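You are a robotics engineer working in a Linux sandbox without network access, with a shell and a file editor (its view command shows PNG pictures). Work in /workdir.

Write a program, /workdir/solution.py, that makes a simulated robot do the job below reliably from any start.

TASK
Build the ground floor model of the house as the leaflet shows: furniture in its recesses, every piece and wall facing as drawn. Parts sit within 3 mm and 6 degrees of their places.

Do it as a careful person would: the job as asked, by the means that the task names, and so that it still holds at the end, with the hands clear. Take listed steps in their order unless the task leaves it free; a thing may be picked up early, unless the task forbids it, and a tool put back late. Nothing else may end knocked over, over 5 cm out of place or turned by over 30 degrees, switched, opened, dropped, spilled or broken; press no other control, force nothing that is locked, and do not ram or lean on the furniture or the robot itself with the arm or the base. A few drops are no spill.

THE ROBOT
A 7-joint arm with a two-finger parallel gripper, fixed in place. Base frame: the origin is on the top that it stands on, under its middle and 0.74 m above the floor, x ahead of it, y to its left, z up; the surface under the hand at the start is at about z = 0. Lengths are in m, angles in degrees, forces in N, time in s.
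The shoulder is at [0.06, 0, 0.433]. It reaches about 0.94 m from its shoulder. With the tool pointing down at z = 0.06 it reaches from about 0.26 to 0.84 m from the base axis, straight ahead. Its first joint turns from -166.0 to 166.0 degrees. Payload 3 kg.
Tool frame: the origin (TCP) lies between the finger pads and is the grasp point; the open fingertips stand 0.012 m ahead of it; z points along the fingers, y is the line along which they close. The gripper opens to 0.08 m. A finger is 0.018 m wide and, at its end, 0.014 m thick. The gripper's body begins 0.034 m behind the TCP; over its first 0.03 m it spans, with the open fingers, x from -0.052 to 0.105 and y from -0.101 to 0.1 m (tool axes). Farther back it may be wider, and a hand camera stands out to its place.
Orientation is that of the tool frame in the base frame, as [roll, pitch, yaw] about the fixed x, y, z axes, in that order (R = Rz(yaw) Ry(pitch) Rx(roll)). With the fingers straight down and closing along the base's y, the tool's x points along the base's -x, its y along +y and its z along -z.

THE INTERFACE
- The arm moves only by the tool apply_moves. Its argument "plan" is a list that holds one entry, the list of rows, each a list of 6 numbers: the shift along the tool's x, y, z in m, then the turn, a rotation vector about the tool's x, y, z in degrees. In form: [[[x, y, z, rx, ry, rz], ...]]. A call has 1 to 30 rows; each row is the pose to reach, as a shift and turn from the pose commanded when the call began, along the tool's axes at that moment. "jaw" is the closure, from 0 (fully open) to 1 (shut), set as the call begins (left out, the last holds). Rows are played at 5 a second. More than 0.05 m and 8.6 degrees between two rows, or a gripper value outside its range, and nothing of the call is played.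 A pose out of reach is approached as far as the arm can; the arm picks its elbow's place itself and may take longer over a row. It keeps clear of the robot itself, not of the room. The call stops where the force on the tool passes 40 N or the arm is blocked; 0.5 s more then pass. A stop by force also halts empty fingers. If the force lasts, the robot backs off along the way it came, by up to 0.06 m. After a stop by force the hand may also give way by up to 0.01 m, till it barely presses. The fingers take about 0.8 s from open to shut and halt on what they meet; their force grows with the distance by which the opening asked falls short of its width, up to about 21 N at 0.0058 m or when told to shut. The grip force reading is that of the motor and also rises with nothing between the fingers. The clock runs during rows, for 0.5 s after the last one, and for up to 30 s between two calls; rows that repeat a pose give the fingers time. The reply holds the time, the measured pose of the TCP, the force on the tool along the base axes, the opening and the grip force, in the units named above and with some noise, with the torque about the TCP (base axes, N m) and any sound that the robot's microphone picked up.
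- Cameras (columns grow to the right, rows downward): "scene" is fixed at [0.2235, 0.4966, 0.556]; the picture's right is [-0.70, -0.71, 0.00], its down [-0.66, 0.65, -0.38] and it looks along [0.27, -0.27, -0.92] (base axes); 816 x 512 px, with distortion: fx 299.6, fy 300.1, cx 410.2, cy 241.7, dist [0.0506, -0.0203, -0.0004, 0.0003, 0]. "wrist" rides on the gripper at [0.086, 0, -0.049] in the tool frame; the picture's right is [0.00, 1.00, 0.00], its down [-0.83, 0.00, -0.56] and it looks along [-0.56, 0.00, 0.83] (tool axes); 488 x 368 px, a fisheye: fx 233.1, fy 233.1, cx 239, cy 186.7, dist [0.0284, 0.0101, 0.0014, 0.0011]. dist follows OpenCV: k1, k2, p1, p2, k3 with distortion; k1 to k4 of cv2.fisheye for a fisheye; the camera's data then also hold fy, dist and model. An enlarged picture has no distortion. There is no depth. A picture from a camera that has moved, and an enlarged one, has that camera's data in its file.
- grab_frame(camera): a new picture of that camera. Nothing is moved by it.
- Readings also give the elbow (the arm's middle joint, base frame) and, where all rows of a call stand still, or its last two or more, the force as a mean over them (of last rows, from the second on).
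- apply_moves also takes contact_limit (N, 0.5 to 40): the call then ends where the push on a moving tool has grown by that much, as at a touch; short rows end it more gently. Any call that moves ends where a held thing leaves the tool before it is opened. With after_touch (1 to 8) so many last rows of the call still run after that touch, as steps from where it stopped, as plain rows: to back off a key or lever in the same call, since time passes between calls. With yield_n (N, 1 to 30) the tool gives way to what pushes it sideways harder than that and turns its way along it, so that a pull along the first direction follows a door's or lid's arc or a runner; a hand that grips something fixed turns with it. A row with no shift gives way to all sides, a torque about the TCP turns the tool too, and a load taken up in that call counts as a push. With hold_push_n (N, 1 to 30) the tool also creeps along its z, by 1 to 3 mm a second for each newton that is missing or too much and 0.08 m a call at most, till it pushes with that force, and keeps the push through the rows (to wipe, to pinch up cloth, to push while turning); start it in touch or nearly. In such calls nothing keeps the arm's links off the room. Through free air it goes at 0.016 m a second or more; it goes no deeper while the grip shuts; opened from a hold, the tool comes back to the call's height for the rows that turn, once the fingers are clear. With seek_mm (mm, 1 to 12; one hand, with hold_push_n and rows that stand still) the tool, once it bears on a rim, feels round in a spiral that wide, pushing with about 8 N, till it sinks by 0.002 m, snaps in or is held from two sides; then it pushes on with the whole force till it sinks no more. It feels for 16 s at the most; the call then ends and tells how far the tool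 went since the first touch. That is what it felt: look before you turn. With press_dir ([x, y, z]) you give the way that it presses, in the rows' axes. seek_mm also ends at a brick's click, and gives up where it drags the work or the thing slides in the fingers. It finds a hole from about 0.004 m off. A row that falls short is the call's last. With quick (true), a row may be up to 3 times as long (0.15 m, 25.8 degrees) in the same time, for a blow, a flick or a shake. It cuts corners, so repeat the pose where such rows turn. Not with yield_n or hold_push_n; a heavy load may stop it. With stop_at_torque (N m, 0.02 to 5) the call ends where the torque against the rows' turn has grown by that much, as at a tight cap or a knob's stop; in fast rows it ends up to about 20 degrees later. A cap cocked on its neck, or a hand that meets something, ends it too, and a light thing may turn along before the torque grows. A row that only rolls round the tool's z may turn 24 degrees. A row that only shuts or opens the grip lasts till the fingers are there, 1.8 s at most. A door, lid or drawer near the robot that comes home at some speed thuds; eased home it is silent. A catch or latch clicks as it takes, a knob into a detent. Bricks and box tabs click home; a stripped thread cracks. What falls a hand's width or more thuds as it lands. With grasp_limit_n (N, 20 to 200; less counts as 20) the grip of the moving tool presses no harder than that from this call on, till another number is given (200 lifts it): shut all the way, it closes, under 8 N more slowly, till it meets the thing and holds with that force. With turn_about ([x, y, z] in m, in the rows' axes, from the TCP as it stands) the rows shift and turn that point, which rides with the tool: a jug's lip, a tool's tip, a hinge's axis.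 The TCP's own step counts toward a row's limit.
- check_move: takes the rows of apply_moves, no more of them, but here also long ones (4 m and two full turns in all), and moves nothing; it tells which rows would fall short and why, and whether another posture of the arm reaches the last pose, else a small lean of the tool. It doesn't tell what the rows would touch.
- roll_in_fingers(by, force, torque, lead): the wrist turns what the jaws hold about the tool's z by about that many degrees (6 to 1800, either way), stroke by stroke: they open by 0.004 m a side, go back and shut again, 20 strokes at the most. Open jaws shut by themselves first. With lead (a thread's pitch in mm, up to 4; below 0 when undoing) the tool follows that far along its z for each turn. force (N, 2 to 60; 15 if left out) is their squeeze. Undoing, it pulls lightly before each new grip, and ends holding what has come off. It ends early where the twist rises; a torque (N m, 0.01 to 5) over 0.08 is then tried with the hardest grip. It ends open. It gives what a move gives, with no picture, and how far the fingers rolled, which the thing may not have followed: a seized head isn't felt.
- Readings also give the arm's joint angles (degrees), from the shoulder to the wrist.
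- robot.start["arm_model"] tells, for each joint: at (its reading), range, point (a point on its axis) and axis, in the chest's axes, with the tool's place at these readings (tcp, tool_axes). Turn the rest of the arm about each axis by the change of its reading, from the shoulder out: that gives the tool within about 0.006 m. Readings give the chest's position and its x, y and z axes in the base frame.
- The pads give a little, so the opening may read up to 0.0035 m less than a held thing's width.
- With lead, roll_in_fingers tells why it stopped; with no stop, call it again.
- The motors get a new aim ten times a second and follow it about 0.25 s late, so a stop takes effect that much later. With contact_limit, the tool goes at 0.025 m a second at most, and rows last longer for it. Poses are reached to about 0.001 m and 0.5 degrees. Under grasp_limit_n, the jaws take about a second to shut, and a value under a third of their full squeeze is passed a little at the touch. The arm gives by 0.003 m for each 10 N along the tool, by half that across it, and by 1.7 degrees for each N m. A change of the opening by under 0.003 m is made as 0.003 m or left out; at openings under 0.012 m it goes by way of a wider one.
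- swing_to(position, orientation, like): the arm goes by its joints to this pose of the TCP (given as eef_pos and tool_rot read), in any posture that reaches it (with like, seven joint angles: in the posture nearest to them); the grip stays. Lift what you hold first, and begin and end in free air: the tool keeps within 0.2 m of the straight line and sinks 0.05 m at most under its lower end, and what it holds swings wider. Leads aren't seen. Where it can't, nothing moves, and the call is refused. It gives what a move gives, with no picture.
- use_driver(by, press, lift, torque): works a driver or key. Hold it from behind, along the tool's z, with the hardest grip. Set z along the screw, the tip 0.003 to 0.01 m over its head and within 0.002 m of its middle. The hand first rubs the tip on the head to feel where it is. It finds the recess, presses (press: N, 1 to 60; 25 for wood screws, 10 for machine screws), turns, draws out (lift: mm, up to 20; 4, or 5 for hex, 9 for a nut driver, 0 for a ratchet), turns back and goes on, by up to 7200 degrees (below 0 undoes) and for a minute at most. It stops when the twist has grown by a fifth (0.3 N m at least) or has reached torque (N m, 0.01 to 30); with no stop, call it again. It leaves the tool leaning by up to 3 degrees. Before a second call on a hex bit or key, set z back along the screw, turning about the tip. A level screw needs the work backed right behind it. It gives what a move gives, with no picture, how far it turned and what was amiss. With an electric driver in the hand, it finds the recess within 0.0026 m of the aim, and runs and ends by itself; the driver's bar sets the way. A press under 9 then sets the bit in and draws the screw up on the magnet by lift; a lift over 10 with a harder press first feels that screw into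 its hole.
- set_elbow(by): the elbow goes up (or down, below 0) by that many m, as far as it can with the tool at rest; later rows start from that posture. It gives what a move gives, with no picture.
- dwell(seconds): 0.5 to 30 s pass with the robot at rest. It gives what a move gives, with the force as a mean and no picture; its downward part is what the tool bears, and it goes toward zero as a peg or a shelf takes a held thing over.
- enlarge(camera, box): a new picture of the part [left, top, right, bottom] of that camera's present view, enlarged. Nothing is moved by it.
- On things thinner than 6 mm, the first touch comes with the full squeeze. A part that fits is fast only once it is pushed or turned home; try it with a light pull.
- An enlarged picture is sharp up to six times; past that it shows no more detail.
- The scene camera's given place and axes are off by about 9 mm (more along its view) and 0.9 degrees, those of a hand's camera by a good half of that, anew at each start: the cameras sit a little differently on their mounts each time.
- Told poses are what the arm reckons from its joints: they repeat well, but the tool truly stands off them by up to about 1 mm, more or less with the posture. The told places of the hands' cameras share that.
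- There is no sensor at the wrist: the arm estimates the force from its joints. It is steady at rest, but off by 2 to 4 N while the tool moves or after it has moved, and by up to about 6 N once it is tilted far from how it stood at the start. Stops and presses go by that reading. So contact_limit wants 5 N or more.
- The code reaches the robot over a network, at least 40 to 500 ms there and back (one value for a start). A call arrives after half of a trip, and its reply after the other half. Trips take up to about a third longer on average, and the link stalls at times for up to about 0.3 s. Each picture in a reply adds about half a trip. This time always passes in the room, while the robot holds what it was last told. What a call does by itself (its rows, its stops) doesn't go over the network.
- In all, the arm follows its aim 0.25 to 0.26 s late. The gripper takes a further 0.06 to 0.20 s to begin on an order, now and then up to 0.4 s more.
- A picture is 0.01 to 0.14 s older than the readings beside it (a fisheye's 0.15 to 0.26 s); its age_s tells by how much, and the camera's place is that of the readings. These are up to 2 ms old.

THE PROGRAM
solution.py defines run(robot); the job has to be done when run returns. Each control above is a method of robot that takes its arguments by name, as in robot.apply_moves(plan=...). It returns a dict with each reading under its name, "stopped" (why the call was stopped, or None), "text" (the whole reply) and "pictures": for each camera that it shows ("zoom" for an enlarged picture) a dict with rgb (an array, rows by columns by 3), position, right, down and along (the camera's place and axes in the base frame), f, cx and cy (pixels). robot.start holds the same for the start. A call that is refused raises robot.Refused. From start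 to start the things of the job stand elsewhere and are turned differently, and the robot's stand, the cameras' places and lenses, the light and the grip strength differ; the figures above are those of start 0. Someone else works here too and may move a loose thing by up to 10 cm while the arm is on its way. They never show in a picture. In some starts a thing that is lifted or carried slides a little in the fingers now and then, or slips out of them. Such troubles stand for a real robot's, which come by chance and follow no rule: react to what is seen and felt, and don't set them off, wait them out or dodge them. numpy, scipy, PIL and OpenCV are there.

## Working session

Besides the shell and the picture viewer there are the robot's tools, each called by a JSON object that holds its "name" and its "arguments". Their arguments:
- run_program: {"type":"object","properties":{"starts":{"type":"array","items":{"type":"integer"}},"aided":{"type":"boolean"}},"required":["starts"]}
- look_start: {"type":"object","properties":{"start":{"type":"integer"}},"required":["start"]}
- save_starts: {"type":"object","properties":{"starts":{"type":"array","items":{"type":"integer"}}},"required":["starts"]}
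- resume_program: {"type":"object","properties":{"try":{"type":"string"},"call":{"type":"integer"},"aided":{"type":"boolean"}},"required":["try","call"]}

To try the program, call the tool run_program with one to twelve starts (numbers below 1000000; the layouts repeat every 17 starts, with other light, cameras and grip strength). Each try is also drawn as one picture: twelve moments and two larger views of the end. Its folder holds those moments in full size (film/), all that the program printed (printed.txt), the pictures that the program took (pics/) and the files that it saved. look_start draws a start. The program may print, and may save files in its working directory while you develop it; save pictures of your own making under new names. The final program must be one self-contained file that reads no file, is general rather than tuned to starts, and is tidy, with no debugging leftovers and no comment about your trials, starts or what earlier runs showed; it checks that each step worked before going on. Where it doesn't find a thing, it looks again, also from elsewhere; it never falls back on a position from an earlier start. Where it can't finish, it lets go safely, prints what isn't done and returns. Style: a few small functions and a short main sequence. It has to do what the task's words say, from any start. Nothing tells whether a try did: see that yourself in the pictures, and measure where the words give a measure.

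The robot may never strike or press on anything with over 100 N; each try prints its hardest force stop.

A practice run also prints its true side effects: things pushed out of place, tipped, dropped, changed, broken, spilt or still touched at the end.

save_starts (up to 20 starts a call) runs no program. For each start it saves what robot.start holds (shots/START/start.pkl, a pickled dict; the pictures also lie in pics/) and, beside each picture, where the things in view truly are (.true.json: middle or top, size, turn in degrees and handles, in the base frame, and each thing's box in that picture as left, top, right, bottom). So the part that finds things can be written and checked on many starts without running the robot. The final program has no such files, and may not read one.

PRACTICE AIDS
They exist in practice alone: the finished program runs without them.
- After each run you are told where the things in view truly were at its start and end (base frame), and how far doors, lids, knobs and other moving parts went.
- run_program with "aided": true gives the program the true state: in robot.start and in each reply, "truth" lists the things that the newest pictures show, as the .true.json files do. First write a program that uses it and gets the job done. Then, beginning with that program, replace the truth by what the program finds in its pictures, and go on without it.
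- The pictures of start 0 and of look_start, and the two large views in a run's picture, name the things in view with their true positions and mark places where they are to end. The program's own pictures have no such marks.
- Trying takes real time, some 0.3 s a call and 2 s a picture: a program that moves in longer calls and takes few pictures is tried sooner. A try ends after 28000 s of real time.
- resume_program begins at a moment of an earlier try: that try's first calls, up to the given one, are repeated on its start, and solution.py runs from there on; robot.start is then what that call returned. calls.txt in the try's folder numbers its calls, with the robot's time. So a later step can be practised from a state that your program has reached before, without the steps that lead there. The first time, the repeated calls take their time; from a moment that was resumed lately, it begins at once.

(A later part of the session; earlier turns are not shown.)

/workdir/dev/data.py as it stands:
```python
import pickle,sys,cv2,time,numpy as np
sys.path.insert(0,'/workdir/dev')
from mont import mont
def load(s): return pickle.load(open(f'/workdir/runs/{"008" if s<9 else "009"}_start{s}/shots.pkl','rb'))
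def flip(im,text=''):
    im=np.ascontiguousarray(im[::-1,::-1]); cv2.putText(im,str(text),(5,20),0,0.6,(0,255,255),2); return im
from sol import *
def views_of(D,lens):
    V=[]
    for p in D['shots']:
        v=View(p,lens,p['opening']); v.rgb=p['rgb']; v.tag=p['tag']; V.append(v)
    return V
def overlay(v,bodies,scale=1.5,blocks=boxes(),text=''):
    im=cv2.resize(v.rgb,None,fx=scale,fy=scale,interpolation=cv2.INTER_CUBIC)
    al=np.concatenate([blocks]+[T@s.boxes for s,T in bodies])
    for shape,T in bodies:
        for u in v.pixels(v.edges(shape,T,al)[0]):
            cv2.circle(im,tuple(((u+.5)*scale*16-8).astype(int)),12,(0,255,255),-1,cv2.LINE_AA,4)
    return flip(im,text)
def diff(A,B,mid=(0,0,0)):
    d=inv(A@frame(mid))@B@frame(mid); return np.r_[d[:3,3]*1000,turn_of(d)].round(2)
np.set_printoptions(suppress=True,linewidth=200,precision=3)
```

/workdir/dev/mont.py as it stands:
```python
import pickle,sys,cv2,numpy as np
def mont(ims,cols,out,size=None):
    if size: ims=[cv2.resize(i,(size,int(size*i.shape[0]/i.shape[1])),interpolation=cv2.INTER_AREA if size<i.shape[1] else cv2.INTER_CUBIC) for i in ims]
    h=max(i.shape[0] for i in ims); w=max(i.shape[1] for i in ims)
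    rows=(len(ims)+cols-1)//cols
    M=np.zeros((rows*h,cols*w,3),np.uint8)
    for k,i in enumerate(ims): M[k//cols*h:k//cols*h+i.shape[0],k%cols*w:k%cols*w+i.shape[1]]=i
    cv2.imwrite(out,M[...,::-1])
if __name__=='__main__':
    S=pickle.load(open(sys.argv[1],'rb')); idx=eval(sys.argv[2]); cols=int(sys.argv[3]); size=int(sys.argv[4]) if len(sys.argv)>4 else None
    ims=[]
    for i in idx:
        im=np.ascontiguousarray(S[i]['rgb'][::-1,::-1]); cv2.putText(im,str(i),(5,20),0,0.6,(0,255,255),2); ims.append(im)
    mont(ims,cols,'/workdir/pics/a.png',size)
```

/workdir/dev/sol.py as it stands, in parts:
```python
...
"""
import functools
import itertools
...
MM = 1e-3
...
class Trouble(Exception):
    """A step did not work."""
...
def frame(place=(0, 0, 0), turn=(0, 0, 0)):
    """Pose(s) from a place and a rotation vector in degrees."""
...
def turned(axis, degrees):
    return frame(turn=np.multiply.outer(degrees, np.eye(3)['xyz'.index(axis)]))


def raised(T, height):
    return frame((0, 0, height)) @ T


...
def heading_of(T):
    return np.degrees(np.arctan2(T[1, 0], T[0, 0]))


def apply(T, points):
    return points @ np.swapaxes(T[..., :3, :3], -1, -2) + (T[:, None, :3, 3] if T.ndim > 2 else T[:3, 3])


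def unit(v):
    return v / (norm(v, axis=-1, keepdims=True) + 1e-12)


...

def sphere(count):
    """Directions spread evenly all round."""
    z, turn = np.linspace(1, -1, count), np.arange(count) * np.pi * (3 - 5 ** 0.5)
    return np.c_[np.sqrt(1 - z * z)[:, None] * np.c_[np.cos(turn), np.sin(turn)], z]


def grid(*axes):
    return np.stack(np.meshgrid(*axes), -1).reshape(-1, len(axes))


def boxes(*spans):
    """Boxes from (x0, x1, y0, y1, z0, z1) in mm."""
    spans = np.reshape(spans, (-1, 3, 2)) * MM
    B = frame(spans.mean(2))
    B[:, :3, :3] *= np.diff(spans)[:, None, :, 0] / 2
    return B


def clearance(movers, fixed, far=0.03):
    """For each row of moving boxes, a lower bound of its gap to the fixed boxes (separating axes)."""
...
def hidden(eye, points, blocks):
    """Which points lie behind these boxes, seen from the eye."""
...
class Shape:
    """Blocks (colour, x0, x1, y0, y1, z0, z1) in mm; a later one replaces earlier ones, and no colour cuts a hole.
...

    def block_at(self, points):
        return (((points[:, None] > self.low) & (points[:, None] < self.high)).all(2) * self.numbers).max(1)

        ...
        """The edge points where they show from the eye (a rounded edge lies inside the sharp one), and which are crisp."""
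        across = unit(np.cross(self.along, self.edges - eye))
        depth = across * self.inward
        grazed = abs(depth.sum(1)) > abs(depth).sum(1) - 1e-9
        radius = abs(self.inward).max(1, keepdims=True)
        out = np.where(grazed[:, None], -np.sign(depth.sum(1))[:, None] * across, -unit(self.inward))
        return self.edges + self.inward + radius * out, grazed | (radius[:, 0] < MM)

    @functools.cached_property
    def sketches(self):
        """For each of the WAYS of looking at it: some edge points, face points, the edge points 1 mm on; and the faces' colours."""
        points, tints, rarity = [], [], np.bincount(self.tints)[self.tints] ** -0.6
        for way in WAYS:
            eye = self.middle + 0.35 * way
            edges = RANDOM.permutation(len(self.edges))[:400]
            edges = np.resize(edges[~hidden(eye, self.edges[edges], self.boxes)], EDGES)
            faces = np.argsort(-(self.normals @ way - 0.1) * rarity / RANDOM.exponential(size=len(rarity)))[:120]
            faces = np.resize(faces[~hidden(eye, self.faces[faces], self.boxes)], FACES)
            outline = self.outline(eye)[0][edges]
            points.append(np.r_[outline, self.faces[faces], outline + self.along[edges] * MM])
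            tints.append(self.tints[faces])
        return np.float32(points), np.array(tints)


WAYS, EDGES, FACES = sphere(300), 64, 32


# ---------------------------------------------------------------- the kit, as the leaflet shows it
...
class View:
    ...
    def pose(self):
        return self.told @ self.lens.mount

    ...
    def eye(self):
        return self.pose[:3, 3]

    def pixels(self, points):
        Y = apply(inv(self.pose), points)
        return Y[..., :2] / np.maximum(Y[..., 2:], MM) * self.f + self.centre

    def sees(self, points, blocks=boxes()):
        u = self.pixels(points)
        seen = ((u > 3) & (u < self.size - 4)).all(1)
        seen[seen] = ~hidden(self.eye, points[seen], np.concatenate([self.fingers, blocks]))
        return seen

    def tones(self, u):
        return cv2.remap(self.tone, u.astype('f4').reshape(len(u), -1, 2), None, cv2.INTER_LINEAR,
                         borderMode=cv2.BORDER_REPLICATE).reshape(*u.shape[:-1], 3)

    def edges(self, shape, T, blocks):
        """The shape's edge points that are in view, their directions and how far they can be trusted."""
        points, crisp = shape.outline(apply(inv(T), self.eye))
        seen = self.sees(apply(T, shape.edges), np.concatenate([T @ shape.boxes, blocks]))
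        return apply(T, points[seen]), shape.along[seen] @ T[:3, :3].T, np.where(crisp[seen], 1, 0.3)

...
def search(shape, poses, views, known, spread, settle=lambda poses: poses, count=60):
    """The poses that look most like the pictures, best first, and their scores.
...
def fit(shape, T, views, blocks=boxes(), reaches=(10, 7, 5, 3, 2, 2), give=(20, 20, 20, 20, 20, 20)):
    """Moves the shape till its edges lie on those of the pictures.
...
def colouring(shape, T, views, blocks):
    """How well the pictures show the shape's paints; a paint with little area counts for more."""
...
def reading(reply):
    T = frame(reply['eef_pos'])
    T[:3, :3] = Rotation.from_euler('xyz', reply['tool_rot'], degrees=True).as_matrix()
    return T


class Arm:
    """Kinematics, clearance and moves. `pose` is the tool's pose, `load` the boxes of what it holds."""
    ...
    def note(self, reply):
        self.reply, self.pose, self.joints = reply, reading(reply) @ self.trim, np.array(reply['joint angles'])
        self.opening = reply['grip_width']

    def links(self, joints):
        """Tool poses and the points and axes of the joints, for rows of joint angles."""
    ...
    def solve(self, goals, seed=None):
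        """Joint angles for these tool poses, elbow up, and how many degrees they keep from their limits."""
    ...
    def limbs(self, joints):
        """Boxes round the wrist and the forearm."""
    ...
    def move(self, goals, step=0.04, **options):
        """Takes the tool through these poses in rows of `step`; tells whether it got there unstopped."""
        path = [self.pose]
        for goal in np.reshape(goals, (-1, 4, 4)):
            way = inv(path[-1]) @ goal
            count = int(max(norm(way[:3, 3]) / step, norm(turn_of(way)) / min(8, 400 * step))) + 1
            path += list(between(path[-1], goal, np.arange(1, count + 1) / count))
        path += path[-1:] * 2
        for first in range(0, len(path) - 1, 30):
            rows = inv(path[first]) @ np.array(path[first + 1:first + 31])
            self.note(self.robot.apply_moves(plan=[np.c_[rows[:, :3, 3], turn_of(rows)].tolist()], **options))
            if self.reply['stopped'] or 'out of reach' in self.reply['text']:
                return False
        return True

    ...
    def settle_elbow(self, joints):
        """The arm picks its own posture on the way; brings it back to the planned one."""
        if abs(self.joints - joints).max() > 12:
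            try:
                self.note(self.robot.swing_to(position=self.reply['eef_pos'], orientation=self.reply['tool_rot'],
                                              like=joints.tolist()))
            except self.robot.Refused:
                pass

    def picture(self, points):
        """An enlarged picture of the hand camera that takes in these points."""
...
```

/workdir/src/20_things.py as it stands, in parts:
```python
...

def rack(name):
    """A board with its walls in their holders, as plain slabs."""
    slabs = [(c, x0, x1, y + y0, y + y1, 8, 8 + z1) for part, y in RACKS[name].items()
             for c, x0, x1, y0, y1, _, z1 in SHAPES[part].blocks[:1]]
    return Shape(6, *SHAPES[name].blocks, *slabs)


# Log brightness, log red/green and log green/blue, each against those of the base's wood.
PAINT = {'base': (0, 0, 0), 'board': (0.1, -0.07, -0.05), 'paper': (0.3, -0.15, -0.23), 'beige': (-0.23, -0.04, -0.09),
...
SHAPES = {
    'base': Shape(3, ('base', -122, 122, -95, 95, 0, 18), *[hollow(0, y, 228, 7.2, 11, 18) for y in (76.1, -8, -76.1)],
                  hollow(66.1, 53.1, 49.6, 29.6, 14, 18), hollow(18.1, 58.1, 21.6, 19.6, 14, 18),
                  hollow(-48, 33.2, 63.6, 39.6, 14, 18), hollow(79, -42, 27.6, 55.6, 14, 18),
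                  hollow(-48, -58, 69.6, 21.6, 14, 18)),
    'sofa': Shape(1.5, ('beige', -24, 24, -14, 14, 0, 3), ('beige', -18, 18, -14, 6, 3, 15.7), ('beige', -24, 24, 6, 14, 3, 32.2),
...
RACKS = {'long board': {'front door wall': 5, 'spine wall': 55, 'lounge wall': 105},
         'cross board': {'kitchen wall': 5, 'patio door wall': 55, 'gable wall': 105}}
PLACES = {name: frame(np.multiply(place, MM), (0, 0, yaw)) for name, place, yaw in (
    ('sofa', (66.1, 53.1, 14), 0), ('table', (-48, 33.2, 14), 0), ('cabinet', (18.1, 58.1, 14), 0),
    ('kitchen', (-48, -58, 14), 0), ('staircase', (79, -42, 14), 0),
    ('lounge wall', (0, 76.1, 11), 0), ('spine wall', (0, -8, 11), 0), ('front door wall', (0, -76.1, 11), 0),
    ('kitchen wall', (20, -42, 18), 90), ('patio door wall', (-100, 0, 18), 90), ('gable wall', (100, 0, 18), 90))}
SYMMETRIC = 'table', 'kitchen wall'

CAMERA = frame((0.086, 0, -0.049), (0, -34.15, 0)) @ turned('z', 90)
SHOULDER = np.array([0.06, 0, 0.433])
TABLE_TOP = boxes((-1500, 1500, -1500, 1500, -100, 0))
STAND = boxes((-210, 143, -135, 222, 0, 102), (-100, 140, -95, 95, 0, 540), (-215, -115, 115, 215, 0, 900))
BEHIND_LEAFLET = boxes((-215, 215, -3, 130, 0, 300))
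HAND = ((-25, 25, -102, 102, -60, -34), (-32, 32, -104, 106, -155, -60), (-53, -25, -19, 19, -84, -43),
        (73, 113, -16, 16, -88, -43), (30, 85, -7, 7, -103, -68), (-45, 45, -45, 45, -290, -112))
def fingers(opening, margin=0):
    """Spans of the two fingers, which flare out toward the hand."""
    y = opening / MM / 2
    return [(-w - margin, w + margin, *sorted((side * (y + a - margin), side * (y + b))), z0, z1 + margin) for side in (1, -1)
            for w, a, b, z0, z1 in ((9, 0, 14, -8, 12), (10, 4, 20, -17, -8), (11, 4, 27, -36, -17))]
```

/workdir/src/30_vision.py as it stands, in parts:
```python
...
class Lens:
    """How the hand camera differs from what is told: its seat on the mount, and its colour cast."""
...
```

```bash
cd /workdir && python3 - <<'E'
s=open('src/20_things.py').read()
a=s.index("def rack(name):"); b=s.index("# Log brightness")
s=s[:a]+'''@functools.cache
def rack(name, walls):
    """A board with these walls in their holders, as plain slabs."""
    slabs = [(c, x0, x1, y + y0, y + y1, 8, 8 + z1) for part, y in RACKS[name].items() if part in walls
             for c, x0, x1, y0, y1, _, z1 in SHAPES[part].blocks[:1]]
    return Shape(6, *SHAPES[name].blocks, *slabs)


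'''+s[b:]
open('src/20_things.py','w').write(s)
s=open('src/10_geometry.py').read()
s=s.replace('''def sphere(count):''','''def combined(*groups):
    """All products of one pose from each group."""
    return functools.reduce(lambda A, B: (A[:, None] @ B).reshape(-1, 4, 4), [np.reshape(g, (-1, 4, 4)) for g in groups])


def sphere(count):''')
s=s.replace('''    def block_at(self, points):''','''    def gap(self, A, B):
        """How far its corners move between two poses."""
        return norm(apply(A @ self.hull[0], CUBE) - apply(B @ self.hull[0], CUBE), axis=-1).max(-1)

    def block_at(self, points):''')
s=s.replace("WAYS, EDGES, FACES = sphere(300), 64, 32","""WAYS, EDGES, FACES = sphere(300), 64, 32
CUBE = grid([-1, 1], [-1, 1], [-1, 1])
RESTS = frame(turn=[[0, 0, 0], [90, 0, 0], [-90, 0, 0], [0, 90, 0], [0, -90, 0], [180, 0, 0]])""")
open('src/10_geometry.py','w').write(s)
s=open('src/40_arm.py').read()
s=s.replace("path += path[-1:] * 2","path += path[-1:] * 3")
s=s.replace("""                                              like=joints.tolist()))
""","""                                              like=joints.tolist()))
                self.note(self.robot.dwell(seconds=0.5))
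""")
open('src/40_arm.py','w').write(s)
E
cat > src/50_bench.py <<'E'

# ---------------------------------------------------------------- the bench

class Bench:
    """The arm and what it knows of the things round it.

    `held` is the part in the hand and `hold` its pose in the tool frame; `placed` are the parts in the house.
    """

    def __init__(self, robot):
        self.arm, self.poses, self.placed, self.taken = Arm(robot), {}, set(), set()
        self.held = self.hold = self.grip = None

    def known(self, *but):
        return [(SHAPES[name], T) for name, T in self.poses.items() if name not in (*but, self.held)]

    def blocks(self, *but):
        """Boxes of all that can hide a thing, but for the named things."""
        load = [self.arm.pose @ self.hold @ SHAPES[self.held].boxes] if self.held and self.held not in but else []
        return np.concatenate([STAND, *load] + [T @ shape.boxes for shape, T in self.known(*but)])

    def obstacles(self, *but):
        """Boxes of all that is to be kept clear of, but for the named things and the held one."""
        found = [TABLE_TOP, STAND]
        for name, T in self.poses.items():
            if name == 'leaflet':
                upright = frame(T[:3, 3], (0, 0, heading_of(T)))
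                found += [T @ BEHIND_LEAFLET, upright @ boxes((-1500, 1500, 190, 400, 0, 1500))]
            elif name not in (*but, self.held):
                found.append(T @ (SHAPES[name].hull if name == 'base' or 'wall' in name else SHAPES[name].boxes))
        return np.concatenate(found)

    def move_base(self, T):
        shift = T @ inv(self.poses.get('base', T))
        self.poses.update({name: shift @ self.poses[name] for name in self.placed & set(self.poses)}, base=T)

    def gaps(self, joints):
        """How far the arm, the hand and its load keep from everything, at these joint angles."""
        hand = boxes(*HAND, *fingers(self.arm.opening))
        if self.held:
            hand = np.concatenate([hand, self.hold @ SHAPES[self.held].hull])
        return clearance(np.concatenate([self.arm.links(joints)[0][:, None] @ hand, self.arm.limbs(joints)], 1), self.obstacles())

    def route(self, joints):
        """A clear way to these joint angles: straight in the joints, over higher ground if need be."""
        arm = self.arm
        ends = np.array([arm.joints, joints])
        tools = arm.links(ends)[0]
        needed = min(0.02, self.gaps(ends).min() - 0.002)
        for height, pull in ((0, 0), (0.17, 0), (0.24, 0), (0.24, 0.1), (0.34, 0.1), (0.42, 0.1)):
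            high = tools.copy()
            high[:, 2, 3] = np.maximum(high[:, 2, 3], height)
            outward = high[:, :2, 3] - SHOULDER[:2]
            high[:, :2, 3] -= unit(outward) * np.clip(norm(outward, axis=1, keepdims=True) - 0.5, -pull, pull)
            over, spare = arm.solve(high, ends)
            stops = [ends[0], *over, ends[1]]
            way = np.vstack([np.linspace(a, b, int(abs(b - a).max() / 3.5) + 2)[1:] for a, b in zip(stops, stops[1:])
                             if abs(b - a).max() > 0.5] + [ends[1:]])
            if spare.min() > -1 and self.gaps(way).min() >= needed:
                return way
        return None

    def travel(self, goal):
        """Takes the tool to this pose by a clear way; tells whether there is one."""
        joints, spare = self.arm.solve(goal[None])
        way = self.route(joints[0]) if spare[0] > 0 else None
        if way is None:
            return False
        if not self.arm.move([*self.arm.links(way)[0][:-1], goal], step=0.048):
            raise Trouble('the arm was stopped on its way')
        if self.gaps(joints)[0] > 0.029:
            self.arm.settle_elbow(joints[0])
        return True

    def look(self, target, radius, distance, heading=None, steepness=60, at=None, unlike=()):
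        """A picture of a ball round the target, from about this distance, heading and angle above the table.

        Views in which the thing `at` is hidden, or that are like the views `unlike`, are avoided.
        """
        headings, slopes, lengths, aims, rolls = grid(
            np.arange(-180, 180, 15), np.arange(40, 91, 10), [1, 1.3, 1.7], [0, -18, 18], [0, -45, 45]).T
        eyes = frame(target) @ turned('z', headings + 90) @ turned('x', 90 + slopes) @ frame(np.outer(lengths, [0, 0, -distance]))
        goals = eyes @ turned('z', rolls) @ turned('x', aims) @ inv(CAMERA)
        cost = abs(slopes - steepness) * 1.5 + 60 * (lengths - 1) + abs(aims) / 2 + abs(rolls) / 2
        if heading is not None:
            cost += abs((headings - heading + 180) % 360 - 180)
        for view in unlike:
            cost += 250 * np.maximum(0, eyes[:, :3, 2] @ unit(target - view.eye) - 0.5) ** 2 * 2
        for batch in np.array_split(np.argsort(cost), 6):
            joints, spare = self.arm.solve(goals[batch])
            cost[batch] += abs(joints - self.arm.joints).max(1) / 8 + abs(joints[:, 4]) / 4
            batch = batch[(spare > 5) & (self.gaps(joints) > 0.025)]
            if at:
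                points, others = apply(self.poses[at], SHAPES[at].corners), self.blocks(at)
                cost[batch] += [150 * hidden(eye, points, others).mean() for eye in eyes[batch, :3, 3]]
            for i in batch[np.argsort(cost[batch])][:8]:
                if self.travel(goals[i]):
                    return self.arm.picture(target + radius * np.r_[eyes[i, :3, :2].T, -eyes[i, :3, :2].T] @ np.eye(3))
        raise Trouble('there is no place to look from')

E
sed -i 's/ @ np.eye(3))$/)/; s/cost += 250 \* \(.*\) \*\* 2 \* 2$/cost += 500 * \1 ** 2/' src/50_bench.py
cat > src/60_finding.py <<'E'

# ---------------------------------------------------------------- finding things

def spots(step):
    """Places on the table within the arm's reach."""
    places = grid(np.arange(-0.4, 1, step), np.arange(-0.9, 0.9, step), [0])
    reach = norm(places[:, :2] - SHOULDER[:2], axis=1)
    return places[(reach > 0.1) & (reach < 0.92)]


def bearing_of(place):
    return np.degrees(np.arctan2(*(place - SHOULDER)[1::-1]))


def overlook(bench, reach, bearing):
    """A picture from high up of the table round this place; places near the robot are seen from outside."""
    place = apply(turned('z', bearing), np.array([reach, 0, 0])) + SHOULDER * [1, 1, 0]
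    return bench.look(place, 0.27, 0.5, bearing + 180 * (reach < 0.4), 60 if reach > 0.6 else 70)


def find_large(shape, views, known, lean=0):
    """The pose of a large thing that stands flat on the table, or None."""
    poses = combined(frame(spots(0.025)), turned('z', np.arange(0, 360, 10)), turned('x', lean))
    poses = search(shape, poses, views, known, (13, 13, 0, 0, 0, 5))[0]
    blocks = np.concatenate([STAND] + [T @ other.boxes for other, T in known])
    guesses = [*poses[:4], *poses[0] @ frame(grid(np.arange(-0.04, 0.041, 0.008), [0], [0]))] if len(poses) else []
    fits = [fit(shape, T, views, blocks, (7, 5, 3, 2, 2), (10, 10, 2, 1, 0.3, 3)) for T in guesses]
    T, quality = max(fits, key=lambda found: found[1], default=(None, 0))
    return T if quality > 0.35 else None


def find_base(bench):
    first = bearing_of(bench.poses['base'][:3, 3]) if 'base' in bench.poses else 35
    for turn in (0, -30, 30, -70, 70, -110):
        view = overlook(bench, 0.45, first + turn)
        T = find_large(SHAPES['base'], [view], [])
        if T is not None:
            return bench.move_base(T)
    raise Trouble('the base is not to be seen')


def calibrate(bench, wide_views):
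    """Finds the camera's true seat and colour cast, and the base's exact pose, from all round the base."""
    shape, lens, T = SHAPES['base'], bench.arm.lens, bench.poses['base']
    top, bearing = apply(T, shape.faces[shape.faces[:, 2] > 0.0179]), bearing_of(T[:3, 3])
    near = [bench.look(top.mean(0), 0.15, 0.28, bearing + turn, steepness)
            for turn, steepness in ((180, 70), (-90, 50), (0, 85), (90, 60))]
    views, blocks = near + [view for view in wide_views if view.sees(top).mean() > 0.7], bench.blocks('base')
    for reaches in ((30, 20, 12, 7, 5, 3, 2), (7, 5, 3, 2, 2), (3, 2, 2)):
        guesses = T @ frame(grid(*[[0, -0.008, 0.008][:3 if reaches[0] > 10 else 1]] * 2, [0]))
        poses = [max((fit(shape, G, [view], blocks, reaches) for G in guesses), key=lambda found: found[1])[0] for view in views]
        T, misfit = lens.calibrate(views, np.array(poses))
    if misfit > 3:
        raise Trouble('the pictures of the base do not agree')
    bench.move_base(T)
    lens.cast = np.median(np.vstack([view.tones(view.pixels(top[view.sees(top, blocks), None]))[:, 0] for view in near]), 0)


def find_fixtures(bench, views):
    """Finds the leaflet and the boards, and with these the walls in their holders."""
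    known = [(SHAPES[name], bench.poses[name]) for name in ('base', *bench.placed) if name in bench.poses]
    for name in ('leaflet', *RACKS):
        walls = tuple(wall for wall in RACKS.get(name, ()) if wall not in bench.taken)
        shape = rack(name, walls) if walls else SHAPES[name]
        T = find_large(shape, views, known, -27 if name == 'leaflet' else 0)
        if T is None:
            raise Trouble(f'the {name} is not to be seen')
        known.append((shape, T))
        bench.poses.update({wall: T @ frame((0, RACKS[name][wall] * MM, 0.008)) for wall in walls}, **{name: T})


def settler(bench, shape):
    """A function that lets poses of the shape down on the table, the boards or the base."""
    feet = np.unique(np.r_[shape.corners[(shape.corners @ sphere(40).T).argmax(0)], shape.edges[::len(shape.edges) // 12]], axis=0)

    def settle(poses):
        points = apply(poses, feet)
        ground = np.zeros(points.shape[:2])
        for name in (*RACKS, 'base'):
            inside = abs((points[..., :2] - bench.poses[name][:2, 3]) @ bench.poses[name][:2, :2]) < SHAPES[name].size[:2] / 2
            ground[inside.all(2)] = SHAPES[name].blocks[0][-1] * MM
        poses = poses.copy()
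        poses[:, 2, 3] += (ground - points[..., 2]).max(1)
        return poses
    return settle


def twins(name, T):
    """The poses in which the part looks just as it does in this one."""
    return T @ turned('z', [0, 180] if name in SYMMETRIC else [0])


def recognise(bench, name, views):
    """How the part lies near its last pose: the pose, its score and the score of the next best reading."""
    shape, T, blocks = SHAPES[name], bench.poses[name], bench.blocks(name)
    turns = np.r_[combined(turned('z', np.arange(0, 360, 15)), RESTS), frame(turn=Rotation.random(800, 0).as_rotvec(degrees=True))]
    poses = combined(frame(apply(T, shape.middle) + grid(*[np.arange(-2, 3) * 0.007] * 2, [0])), turns, frame(-shape.middle))
    found = search(shape, poses, views, bench.known(name), (4, 4, 0, 8, 8, 8), settler(bench, shape), 40)[0]
    flips = [Q for Q in combined(turned('z', [0, 90, 180, 270]), RESTS) if abs(abs(Q[:3, :3]) @ shape.size - shape.size).max() < 0.006]

    def judged(guesses):
        fits = [fit(shape, guess, views, blocks) for guess in guesses]
        return [(pose, quality * colouring(shape, pose, views, blocks) ** 0.7) for pose, quality in fits]
    readings = judged([T, *found[:5]])
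    readings += judged(max(readings, key=lambda r: r[1])[0] @ frame(shape.middle) @ np.array(flips) @ frame(-shape.middle))
    T, score = max(readings, key=lambda r: r[1])
    return T, score, max([s for pose, s in readings if shape.gap(twins(name, T), pose).min() > 0.008], default=0)


def inspect(bench, name):
    """Looks at the part from several sides till it is plain how it lies. Returns the views; none if it is not there."""
    shape, views = SHAPES[name], []
    radius = norm(shape.size) / 2 + 0.025
    while len(views) < 5:
        middle = apply(bench.poses[name], shape.middle)
        views.append(bench.look(middle, radius, max(0.2, 2 * radius), None, 55, name, views))
        if len(views) > 1:
            bench.poses[name], score, rival = recognise(bench, name, views)
            if score < (0.3 if len(views) > 2 else 0.22):
                del bench.poses[name]
                return []
            if score > 0.36 and rival < 0.92 * score:
                break
    return views


def find_part(bench, name, views):
    """Searches the pictures for a loose part wherever they show edges of no known thing; tells whether it is found."""
    shape, known, places = SHAPES[name], bench.known(name), spots(0.012)
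    busy = np.zeros(len(places))
    for view in views:
        clues, covered = view.clues(known)
        edginess, u = cv2.blur(clues[:8].sum(0) * ~covered, (21, 21)), np.float32(view.pixels(places + [0, 0, 0.02]))
        busy = np.maximum(busy, cv2.remap(edginess, u[None], None, cv2.INTER_NEAREST)[0])
    free = clearance(frame(places + [0, 0, 0.015])[:, None] @ boxes((-1, 1) * 3), np.r_[STAND, bench.obstacles()[:0]]) > 0.005
    leaflet = apply(inv(bench.poses['leaflet']), places)
    near = np.min([norm(places - bench.poses[other][:3, 3], axis=1) for other in ('base', *RACKS)], 0) < 0.32
    places = places[(busy > 0.45) & free & near & ((leaflet[:, 1] < 0) | (abs(leaflet[:, 0]) > 0.25))]
    for _ in range(4):
        poses = combined(frame(places), turned('z', np.arange(0, 360, 20)), RESTS, frame(-shape.middle))
        if len(poses):
            bench.poses[name] = search(shape, poses, views, known, (6, 6, 0, 6, 6, 10), settler(bench, shape))[0][0]
            places = places[norm((places - apply(bench.poses[name], shape.middle))[:, :2], axis=1) > 0.025]
            if inspect(bench, name):
                return True
    return False


def survey(bench):
    """Finds all things anew."""
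    find_base(bench)
    bearing = bearing_of(bench.poses['base'][:3, 3])
    stations = (0.45, 10), (0.67, -30), (0.67, 0), (0.67, 30), (0.3, 55), (0.3, 0), (0.3, -55)
    views = [overlook(bench, reach, bearing + turn) for reach, turn in stations]
    find_fixtures(bench, views)
    calibrate(bench, views)
    find_fixtures(bench, views)
    missing = [name for name in SEARCH_ORDER if name not in bench.placed and (name in bench.taken or 'wall' not in name)]
    for stations in ((), ((0.55, 45), (0.5, 20), (0.5, -20), (0.55, -45), (0.3, -25), (0.3, 25), (0.3, 85))):
        views += [overlook(bench, reach, bearing + turn) for reach, turn in stations if missing]
        missing = [name for name in missing if not find_part(bench, name, views)]

E
sed -i "s/np.r_\[STAND, bench.obstacles()\[:0\]\]/STAND/" src/60_finding.py
python3 - <<'E'
s=open('/workdir/src/20_things.py').read()
s=s.replace("SYMMETRIC = 'table', 'kitchen wall'\n","""SYMMETRIC = 'table', 'kitchen wall'
# A part that could be taken for a bit of another comes after it.
SEARCH_ORDER = *RACKS['long board'], *RACKS['cross board'], 'table', 'staircase', 'sofa', 'kitchen', 'cabinet'
""")
open('/workdir/src/20_things.py','w').write(s)
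E
cat > src/70_gripping.py <<'E'

# ---------------------------------------------------------------- choosing a grip

BACK, LIFT = 0.045, 0.08
Grip = collections.namedtuple('Grip', 'pose width area middle')


def grips_across(shape, axis):
    """Grips that close along this axis of the shape, as arrays: the tool's pose, the width, the area that both pads
    touch and the middle of that area."""
    others, cell = [a for a in range(3) if a != axis], 0.5 * MM
    origin = shape.middle - shape.size / 2 - 0.05
    relief = np.full((2, *((shape.size[others] + 0.1) / cell).astype(int) + 2), -1.0)
    for low, high in zip(shape.low, shape.high):
        (u0, v0), (u1, v1) = (np.round((corner - origin)[others] / cell).astype(int) for corner in (low, high))
        relief[:, u0:u1, v0:v1] = np.maximum(relief[:, u0:u1, v0:v1], [[[high[axis]]], [[-low[axis]]]])
    finger = grid(np.arange(-10, 11, 2), [0], np.arange(-33, 14, 2)) * MM
    pad = (abs(finger[:, 0]) < 0.009) & (abs(finger[:, 2] - 0.002) < 0.01)
    counts = (shape.size / 2 / 0.003).astype(int) + 3
    places = shape.middle + grid(*[np.arange(-n, n + 1) * 0.003 * (a != axis) if a != axis else [0] for a, n in enumerate(counts)])
    for turn in frame(turn=[(0, 0, -90), (0, 0, 0), (90, 0, 0)][axis]) @ turned('y', np.arange(0, 360, 15)):
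        points = places[:, None] + apply(turn, finger)
        faces = relief[(slice(None), *((points - origin)[..., others] / cell).astype(int).transpose(2, 0, 1))]
        outer = faces.max(2)
        touch = (faces > outer[..., None] - 1.2 * MM).all(0) & pad
        width, count = outer.sum(0), touch.sum(1)
        fine = (width > 0.004) & (width < 0.07) & (count >= 8)
        poses, middles = frame(places[fine]) @ turn, (points * touch[..., None]).sum(1)[fine] / count[fine, None]
        poses[:, axis, 3] = middles[:, axis] = (outer[0] - outer[1])[fine] / 2
        for roll in turned('z', [0, 180]):
            yield poses @ roll, width[fine], count[fine] * 4 * MM ** 2, middles


@functools.cache
def grips_of(name):
    return Grip(*map(np.concatenate, zip(*[part for axis in range(3) for part in grips_across(SHAPES[name], axis)])))


def hand_gaps(bench, name, tools, openings):
    """How far the hand keeps from all other things while it comes in to these poses."""
    hands = {opening: boxes(*HAND, *fingers(opening)) for opening in set(openings)}
    hands = np.reshape([hands[opening] for opening in openings], (-1, len(HAND) + 6, 4, 4))
    return np.min([clearance((tools @ frame((0, 0, -back)))[:, None] @ hands, bench.obstacles(name), 0.008) for back in (0, 0.025)], 0)


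def awkwardness(bench, name, tools, widths):
    """A cost for taking or leaving the part with the tool in these poses; infinite where it can't be done."""
    cost, gaps = np.full(len(tools), np.inf), hand_gaps(bench, name, tools, widths + 0.007)
    fine = np.flatnonzero(gaps > 1.5 * MM)
    if len(fine):
        joints, spare = bench.arm.solve(tools[fine])
        for poses in (tools[fine], tools[fine] @ frame((0, 0, -BACK)), raised(tools[fine], LIFT)):
            others, more = bench.arm.solve(poses, joints)
            clear = clearance(bench.arm.limbs(others), bench.obstacles(name), 0.012) > 0.01
            spare = np.minimum(spare, np.where(clear, more, -1))
        cost[fine] = np.where(spare > 3, 0.012 / np.minimum(gaps[fine], 0.006) + 15 / np.maximum(spare, 3) + abs(joints[:, 4]) / 40, np.inf)
    return cost


def best_grip(bench, name, goals):
    """The best grip for bringing the part to one of these poses, which differ only in place and heading, and that pose."""
    shape, grips, T = SHAPES[name], grips_of(name), bench.poses[name]
    tilts = np.degrees(np.arccos(np.clip([-(pose @ grips.pose)[:, 2, 2] for pose in (T, goals[0])], -1, 1)))
    lever = norm(((grips.middle - shape.middle) @ goals[0][:3, :3].T)[:, :2], axis=1)
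    unseen = np.maximum(0, apply(inv(grips.pose), apply(shape.hull[0], CUBE))[..., 0].max(1) - 0.086)
    depth = ((shape.middle - grips.pose[:, :3, 3]) @ goals[0][:3, :3].T)[:, 2]
    cost = (tilts[0] / 30) ** 2 + (tilts[1] / 20) ** 2 + 500 * MM ** 2 / grips.area + lever / 0.01 + unseen / 0.004 + depth / 0.02
    order = np.flatnonzero(tilts.max(0) < 80)
    order, found = order[np.argsort(cost[order])], (np.inf, None, None)
    for first in range(0, len(order), 400):
        batch = order[first:first + 400]
        if cost[batch[0]] + 5 > found[0]:
            break
        batch = batch[clearance(grips.pose[batch, None] @ boxes(*HAND), shape.boxes, 0.006) > 0.005]
        for goal in goals:
            batch_ = batch[hand_gaps(bench, name, goal @ grips.pose[batch], grips.width[batch] + 0.007) > 1.5 * MM]
            if len(batch_):
                break
        batch = batch_ if len(goals) > 2 else batch
        taking = cost[batch] + awkwardness(bench, name, T @ grips.pose[batch], grips.width[batch])
        best = np.argsort(taking)[:min(np.isfinite(taking).sum(), 400 // len(goals))]
        for goal in goals if len(best) else ():
            total = taking[best] + awkwardness(bench, name, goal @ grips.pose[batch[best]], grips.width[batch[best]])
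            if total.min() < found[0]:
                found = total.min(), Grip(*(values[batch[best[total.argmin()]]] for values in grips)), goal
    return found[1:]


def free_spot(bench, name):
    """An open place on the table at an easy reach."""
    places = spots(0.02)
    room = clearance(frame(places + [0, 0, 0.01])[:, None] @ boxes((-1, 1) * 3), bench.obstacles(name)[1:], 0.12)
    beside_base = norm(places - bench.poses['base'][:3, 3], axis=1)
    cost = abs(norm(places[:, :2] - SHOULDER[:2], axis=1) - 0.45) + beside_base / 2 - 3 * room
    return places[cost.argmin()]


def plan(bench, name):
    """A grip and the pose to bring the part to: its place in the house, or else a spot where it can be taken anew."""
    shape = SHAPES[name]
    grip, goal = best_grip(bench, name, twins(name, bench.poses['base'] @ PLACES[name]))
    if grip:
        return grip, inv(bench.poses['base']) @ goal, True
    for rest in RESTS[:5] if 'wall' not in name else ():
        goals = combined(frame(free_spot(bench, name)), turned('z', np.arange(0, 360, 45)), rest, frame(-shape.middle))
        grip, goal = best_grip(bench, name, settler(bench, shape)(goals))
        if grip:
            return grip, inv(bench.poses['base']) @ goal, False
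    raise Trouble('there is no way to take hold of it')

E
python3 - <<'E'
s=open('/workdir/src/70_gripping.py').read()
a=s.index("        for goal in goals:\n            batch_"); b=s.index("        taking = cost[batch]")
s=s[:a]+s[b:]
s=s.replace("np.arange(-n, n + 1) * 0.003 * (a != axis) if a != axis","np.arange(-n, n + 1) * 0.003 if a != axis")
open('/workdir/src/70_gripping.py','w').write(s)
s=open('/workdir/src/10_geometry.py').read()
s=s.replace("import functools","import collections\nimport functools")
open('/workdir/src/10_geometry.py','w').write(s)
E
./build; cat > /tmp/p1.py <<'E'
import sys; sys.path.insert(0,'/workdir/dev')
from data import *
import sol
class R: pass
def bench_of(s):
    r=R(); r.start=pickle.load(open(f'/workdir/shots/{s}/start.pkl','rb')); B=Bench(r)
    F=pickle.load(open(f'/workdir/dev/F{s}.pkl','rb'))['F']; Rr=pickle.load(open(f'/workdir/dev/R{s}.pkl','rb'))
    if s==13: F['long board']=load(s)['P']['long board']
    B.poses={**F,**Rr}
    for b in RACKS:
        for w,y in RACKS[b].items(): B.poses[w]=F[b]@frame((0,y*MM,.008))
    return B
def tilt(T): return round(np.degrees(np.arccos(np.clip(-T[2,2],-1,1))))
if __name__=='__main__':
  for s in map(int,sys.argv[1:]):
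    B=bench_of(s); out=[s]; t=time.time()
    for n in PLACES:
        for k in range(3):
            try: g,goal,final=plan(B,n)
            except Trouble as e: out+=['|',n,'NONE']; B.poses[n]=B.poses['base']@PLACES[n]; break
            goal=B.poses['base']@goal
            out+=['|',n[:3]+('' if final else '*'),'%d/%d w%d a%d'%(tilt(B.poses[n]@g.pose),tilt(goal@g.pose),round(g.width*1e3),g.area*1e6),'%d,%d'%tuple((g.pose[[0,2],3]*1e3).round())]
            B.poses[n]=goal
            if final: break
    print(*out,round(time.time()-t))
E
time dev/par /tmp/p1.py
```

```text
0 | sof 18/0 w48 a276 0,22 | table NONE | cab 0/0 w13 a320 0,50 | kit 45/45 w20 a336 -18,25 | sta 0/0 w26 a312 0,26 | lou 0/0 w6 a359 -27,56 | spi 0/0 w6 a359 -27,56 | fro 0/0 w6 a144 -42,68 | kit 1/0 w6 a216 0,52 | pat 1/0 w6 a248 12,52 | gab 1/0 w6 a323 12,49 27
1 | sofa NONE | tab 1/0 w30 a84 -24,36 | cab 45/45 w13 a199 0,56 | kit 0/0 w20 a288 0,28 | sta 30/30 w26 a339 0,29 | lou 0/0 w6 a288 42,56 | spi 0/0 w6 a260 30,56 | fro 0/0 w6 a280 30,56 | kit 30/30 w6 a224 0,52 | pat 0/0 w6 a359 -30,40 | gab 0/0 w6 a359 12,46 18
2 | sof 16/0 w48 a276 0,22 | table NONE | cab 0/0 w13 a320 0,50 | kit 45/45 w20 a336 6,25 | sta 1/0 w26 a312 0,26 | lou 1/0 w6 a359 -27,56 | spi 1/0 w6 a359 -27,56 | fro 1/0 w6 a280 30,56 | kit 1/0 w6 a216 0,52 | pat 1/0 w6 a359 -27,46 | gab 15/15 w6 a283 12,52 14
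3 | sofa NONE | tab 0/0 w56 a108 0,36 | cab 30/30 w16 a216 0,53 | kit 0/0 w20 a359 0,25 | sta 30/30 w26 a339 0,29 | lou 15/15 w6 a227 42,62 | spi 15/15 w6 a212 39,56 | fro 15/15 w6 a272 30,56 | kit 30/30 w6 a224 0,52 | pat 0/0 w6 a359 -27,46 | gab 0/0 w6 a359 12,46 21
4 | sof 0/0 w8 a216 0,31 | table NONE | cab 1/0 w13 a320 0,50 | kit 30/30 w20 a239 6,31 | sta 14/15 w26 a224 0,29 | lou 1/0 w6 a359 -27,56 | spi 1/0 w6 a260 30,56 | fro 15/15 w6 a232 39,56 | kit 1/0 w6 a216 0,52 | pat 1/0 w6 a248 12,52 | gab 15/15 w6 a283 12,52 13
5 | sofa NONE | tab 1/0 w30 a108 0,36 | cab 30/30 w13 a292 0,50 | kit 0/0 w68 a359 0,25 | sta 61/60 w9 a44 -6,59 | lou 1/0 w6 a288 42,56 | spi 1/0 w6 a260 30,56 | fro 1/0 w6 a280 30,56 | kit 30/30 w6 a224 0,52 | pat 0/0 w6 a239 9,37 | gab 0/0 w6 a359 12,46 17
6 | sof 15/15 w8 a232 0,31 | tab 0/0 w56 a108 0,36 | cab 0/0 w13 a320 0,50 | kit 16/15 w68 a328 0,25 | sta 16/15 w26 a260 0,44 | lou 0/0 w6 a359 -27,56 | spi 0/0 w6 a359 -27,56 | fro 15/15 w6 a336 66,56 | kit 0/0 w6 a216 0,52 | pat 0/0 w6 a323 -27,49 | gab 15/15 w6 a232 12,55 8
7 | sof 18/0 w48 a212 0,25 | tab 45/45 w56 a108 0,30 | cab 0/0 w13 a320 0,50 | kitchen NONE | sta 61/30 w18 a44 18,47 | lou 0/0 w6 a288 42,56 | spi 0/0 w6 a260 30,56 | fro 15/15 w6 a75 30,70 | kit 1/0 w6 a216 0,52 | pat 1/0 w6 a248 12,52 | gab 1/0 w6 a359 12,46 14
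8 | sof 1/0 w48 a276 0,22 | table NONE | cab 0/0 w16 a280 0,50 | kit 45/45 w68 a112 0,37 | sta 15/15 w26 a292 0,29 | lou 0/0 w6 a288 42,56 | spi 0/0 w6 a248 108,34 | fro 60/60 w6 a168 81,64 | kit 15/15 w6 a204 0,55 | pat 1/0 w6 a248 12,52 | gab 1/0 w6 a359 12,46 22
9 | sof 1/0 w8 a216 0,31 | tab 59/60 w56 a48 0,33 | cab 0/0 w13 a320 0,50 | kit 30/30 w68 a144 0,25 | sta 15/15 w26 a292 0,29 | lou 0/0 w6 a359 -27,56 | spi 0/0 w6 a359 -27,56 | fro 15/15 w6 a232 39,56 | kit 1/0 w6 a216 0,52 | pat 15/15 w6 a343 -30,49 | gab 15/15 w6 a312 15,49 25
10 | sof 3/0 w48 a212 0,25 | tab 30/30 w30 a96 0,27 | cab 0/0 w13 a320 0,50 | kit 14/15 w20 a343 0,25 | sta 13/0 w26 a312 0,26 | lou 0/0 w6 a359 -27,56 | spi 0/0 w6 a359 -27,56 | fro 15/15 w6 a216 39,58 | kit 1/0 w6 a216 0,52 | pat 1/0 w6 a204 9,55 | gab 15/15 w6 a283 12,52 8
11 | sof 13/0 w48 a276 0,22 | table NONE | cab 0/0 w13 a320 0,50 | kit 15/15 w20 a343 0,25 | sta 47/45 w27 a40 9,44 | lou 0/0 w6 a359 -27,56 | spi 0/0 w6 a359 -27,56 | fro 0/0 w6 a263 30,53 | kit 1/0 w6 a216 0,52 | pat 1/0 w6 a359 -27,46 | gab 15/15 w6 a283 12,52 14
12 | sof 0/0 w48 a276 0,22 | tab 24/30 w30 a96 0,27 | cab 48/45 w13 a64 -12,59 | kit 15/15 w20 a104 -36,31 | sta 15/15 w26 a292 0,29 | lou 0/0 w6 a359 -27,56 | spi 0/0 w6 a359 -27,56 | fro 15/15 w6 a232 39,56 | kit 1/0 w6 a216 0,52 | pat 1/0 w6 a359 -27,46 | gab 15/15 w6 a283 12,52 9
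13 | sof 16/15 w48 a216 0,25 | table NONE | cab 0/0 w13 a320 0,50 | kit 30/30 w68 a316 0,25 | sta 61/30 w9 a36 18,56 | lou 0/0 w6 a359 -27,56 | spi 0/0 w6 a359 -27,56 | fro 15/15 w6 a232 39,56 | kit 1/0 w6 a216 0,52 | pat 1/0 w6 a359 -27,46 | gab 15/15 w6 a283 12,52 12
14 | sof 2/0 w48 a276 0,22 | table NONE | cab 0/0 w13 a320 0,50 | kit 31/30 w68 a124 0,25 | sta 16/15 w9 a75 -6,59 | lou 0/0 w6 a359 -27,56 | spi 0/0 w6 a359 -27,56 | fro 15/15 w6 a263 30,50 | kit 1/0 w6 a216 0,52 | pat 1/0 w6 a323 -27,49 | gab 15/15 w6 a283 12,52 14
15 | sofa NONE | tab 0/0 w30 a108 0,36 | cab 21/45 w16 a128 0,53 | kit 0/0 w20 a359 -6,25 | sta 31/45 w26 a332 0,26 | lou 0/0 w6 a204 45,62 | spi 0/0 w6 a260 30,56 | fro 0/0 w6 a280 30,56 | kit 30/30 w6 a224 0,52 | pat 15/15 w6 a224 12,55 | gab 0/0 w6 a359 12,46 17
16 | sof 1/0 w8 a216 6,31 | table NONE | cab* 47/45 w13 a88 12,56 | cab 0/0 w13 a320 0,50 | kit 15/15 w20 a343 0,25 | sta 1/0 w26 a312 0,26 | lou 1/0 w6 a359 -27,56 | spi 1/0 w6 a359 -27,56 | fro 15/15 w6 a188 -24,62 | kit 1/0 w6 a239 -9,52 | pat 15/15 w6 a224 12,55 | gab 1/0 w6 a288 -51,52 12
real	2m34.482s
user	4m23.284s
sys	0m2.242s
```

```bash
cd /workdir && cat > /tmp/v1.py <<'E'
import sys; sys.path.insert(0,'/workdir/dev')
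from data import *
ST=Shape(6,('base',-210,143,-135,222,0,102))
ims=[]
for s,tags in ((0,(4,5,13)),(1,(5,6,11))):
    D=load(s); L=Lens(); Q=pickle.load(open(f'dev/F{s}.pkl','rb')); L.mount=Q['mount']; A=views_of(D,L)
    for k in tags: ims.append(cv2.resize(overlay(A[k],[(ST,np.eye(4))],1,text=f'{s} {A[k].tag}'),(488,488)))
cv2.imwrite('pics/a.png',np.vstack([np.hstack(ims[i:i+3]) for i in (0,3)])[...,::-1])
for s in range(17):
    R=pickle.load(open(f'dev/R{s}.pkl','rb'))
    print(s,[(n,(apply(T,SHAPES[n].middle)*1e3).round().tolist(),round(heading_of(T))) for n,T in R.items() if clearance(T@SHAPES[n].hull[None],STAND,.1)[0]<.06])
E
python3 /tmp/v1.py
```

```text
0 [('table', [42.0, 245.0, 23.0], -2), ('kitchen', [204.0, 121.0, 16.0], 136)]
1 [('sofa', [186.0, -47.0, 25.0], 136)]
2 [('table', [-38.0, 262.0, 24.0], 0), ('kitchen', [192.0, 80.0, 16.0], -3)]
3 [('sofa', [208.0, 108.0, 17.0], -174)]
4 [('table', [88.0, 237.0, 22.0], 173)]
5 [('sofa', [162.0, 169.0, 23.0], 178), ('staircase', [193.0, 50.0, 34.0], -35)]
6 []
7 [('table', [188.0, 90.0, 14.0], -95), ('kitchen', [98.0, 231.0, 25.0], -180)]
8 [('table', [174.0, 85.0, 14.0], 123), ('kitchen', [198.0, 200.0, 25.0], -103)]
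9 [('table', [222.0, 254.0, 22.0], -153)]
10 [('table', [231.0, 245.0, 23.0], -36)]
11 [('table', [126.0, 229.0, 23.0], 6)]
12 [('kitchen', [202.0, 231.0, 24.0], -169)]
13 [('table', [94.0, 226.0, 21.0], -11)]
14 [('table', [117.0, 232.0, 23.0], -13)]
15 [('sofa', [210.0, 168.0, 25.0], -138)]
16 [('table', [128.0, 235.0, 23.0], 168)]
```

View /workdir/pics/a.png

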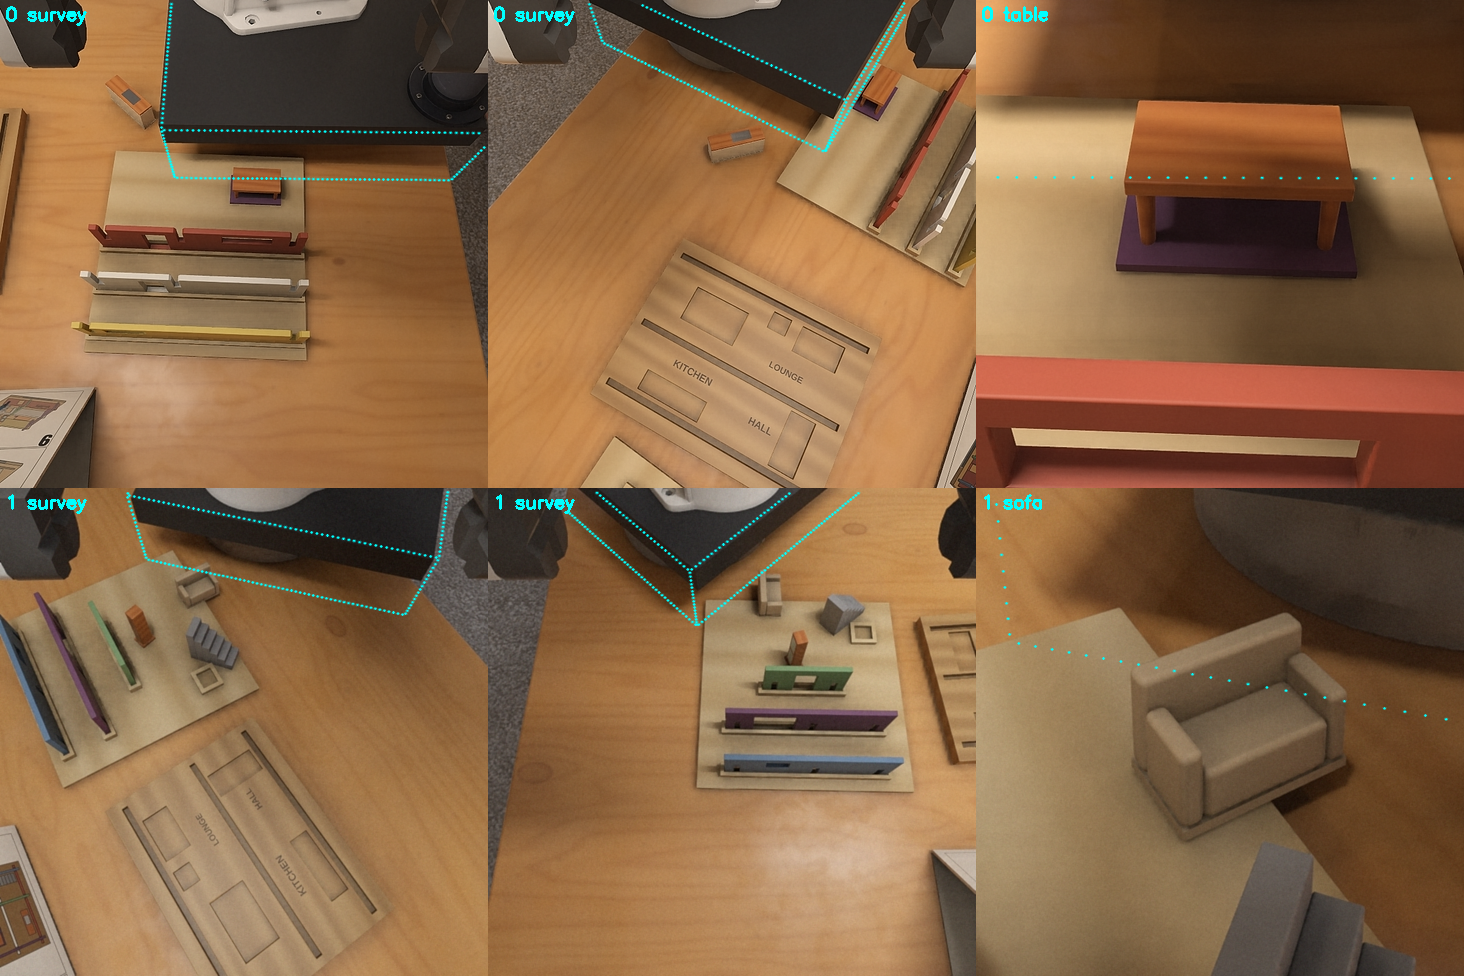

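```bash
cd /workdir && cat > /tmp/v2.py <<'E'
import sys; sys.path.insert(0,'/workdir/dev')
from data import *
ims=[]
for s,k in ((0,5),(1,6),(13,4),(8,5),(5,6),(2,4)):
    D=load(s); L=Lens(); Q=pickle.load(open(f'dev/F{s}.pkl','rb')); L.mount=Q['mount']; A=views_of(D,L)
    v=min(A[:7],key=lambda v:norm(v.pixels(np.array([.143,.222,.08]))-v.centre))
    u=v.pixels(np.array([.143,.222,.07])); sc=3
    g=(255*(v.rgb/255.)**.5).astype('u1'); im=cv2.resize(g,None,fx=sc,fy=sc,interpolation=cv2.INTER_CUBIC)
    for z,c in ((.102,(0,255,255)),(.06,(255,255,0))):
      for p in [(.143,y,z) for y in np.arange(.222,-.13,-.02)]+[(x,.222,z) for x in np.arange(.143,-.2,-.02)]:
        cv2.circle(im,tuple(((v.pixels(np.array(p))+.5)*sc).astype(int)),2,c,-1)
    u=(u*sc).astype(int); im=np.pad(im,((250,250),(250,250),(0,0)))[u[1]+50:u[1]+450,u[0]:u[0]+500]
    ims.append(flip(im,s))
cv2.imwrite('pics/a.png',np.vstack([np.hstack(ims[i:i+3]) for i in (0,3)])[...,::-1])
E
python3 /tmp/v2.py
```

```text
(no output)
```

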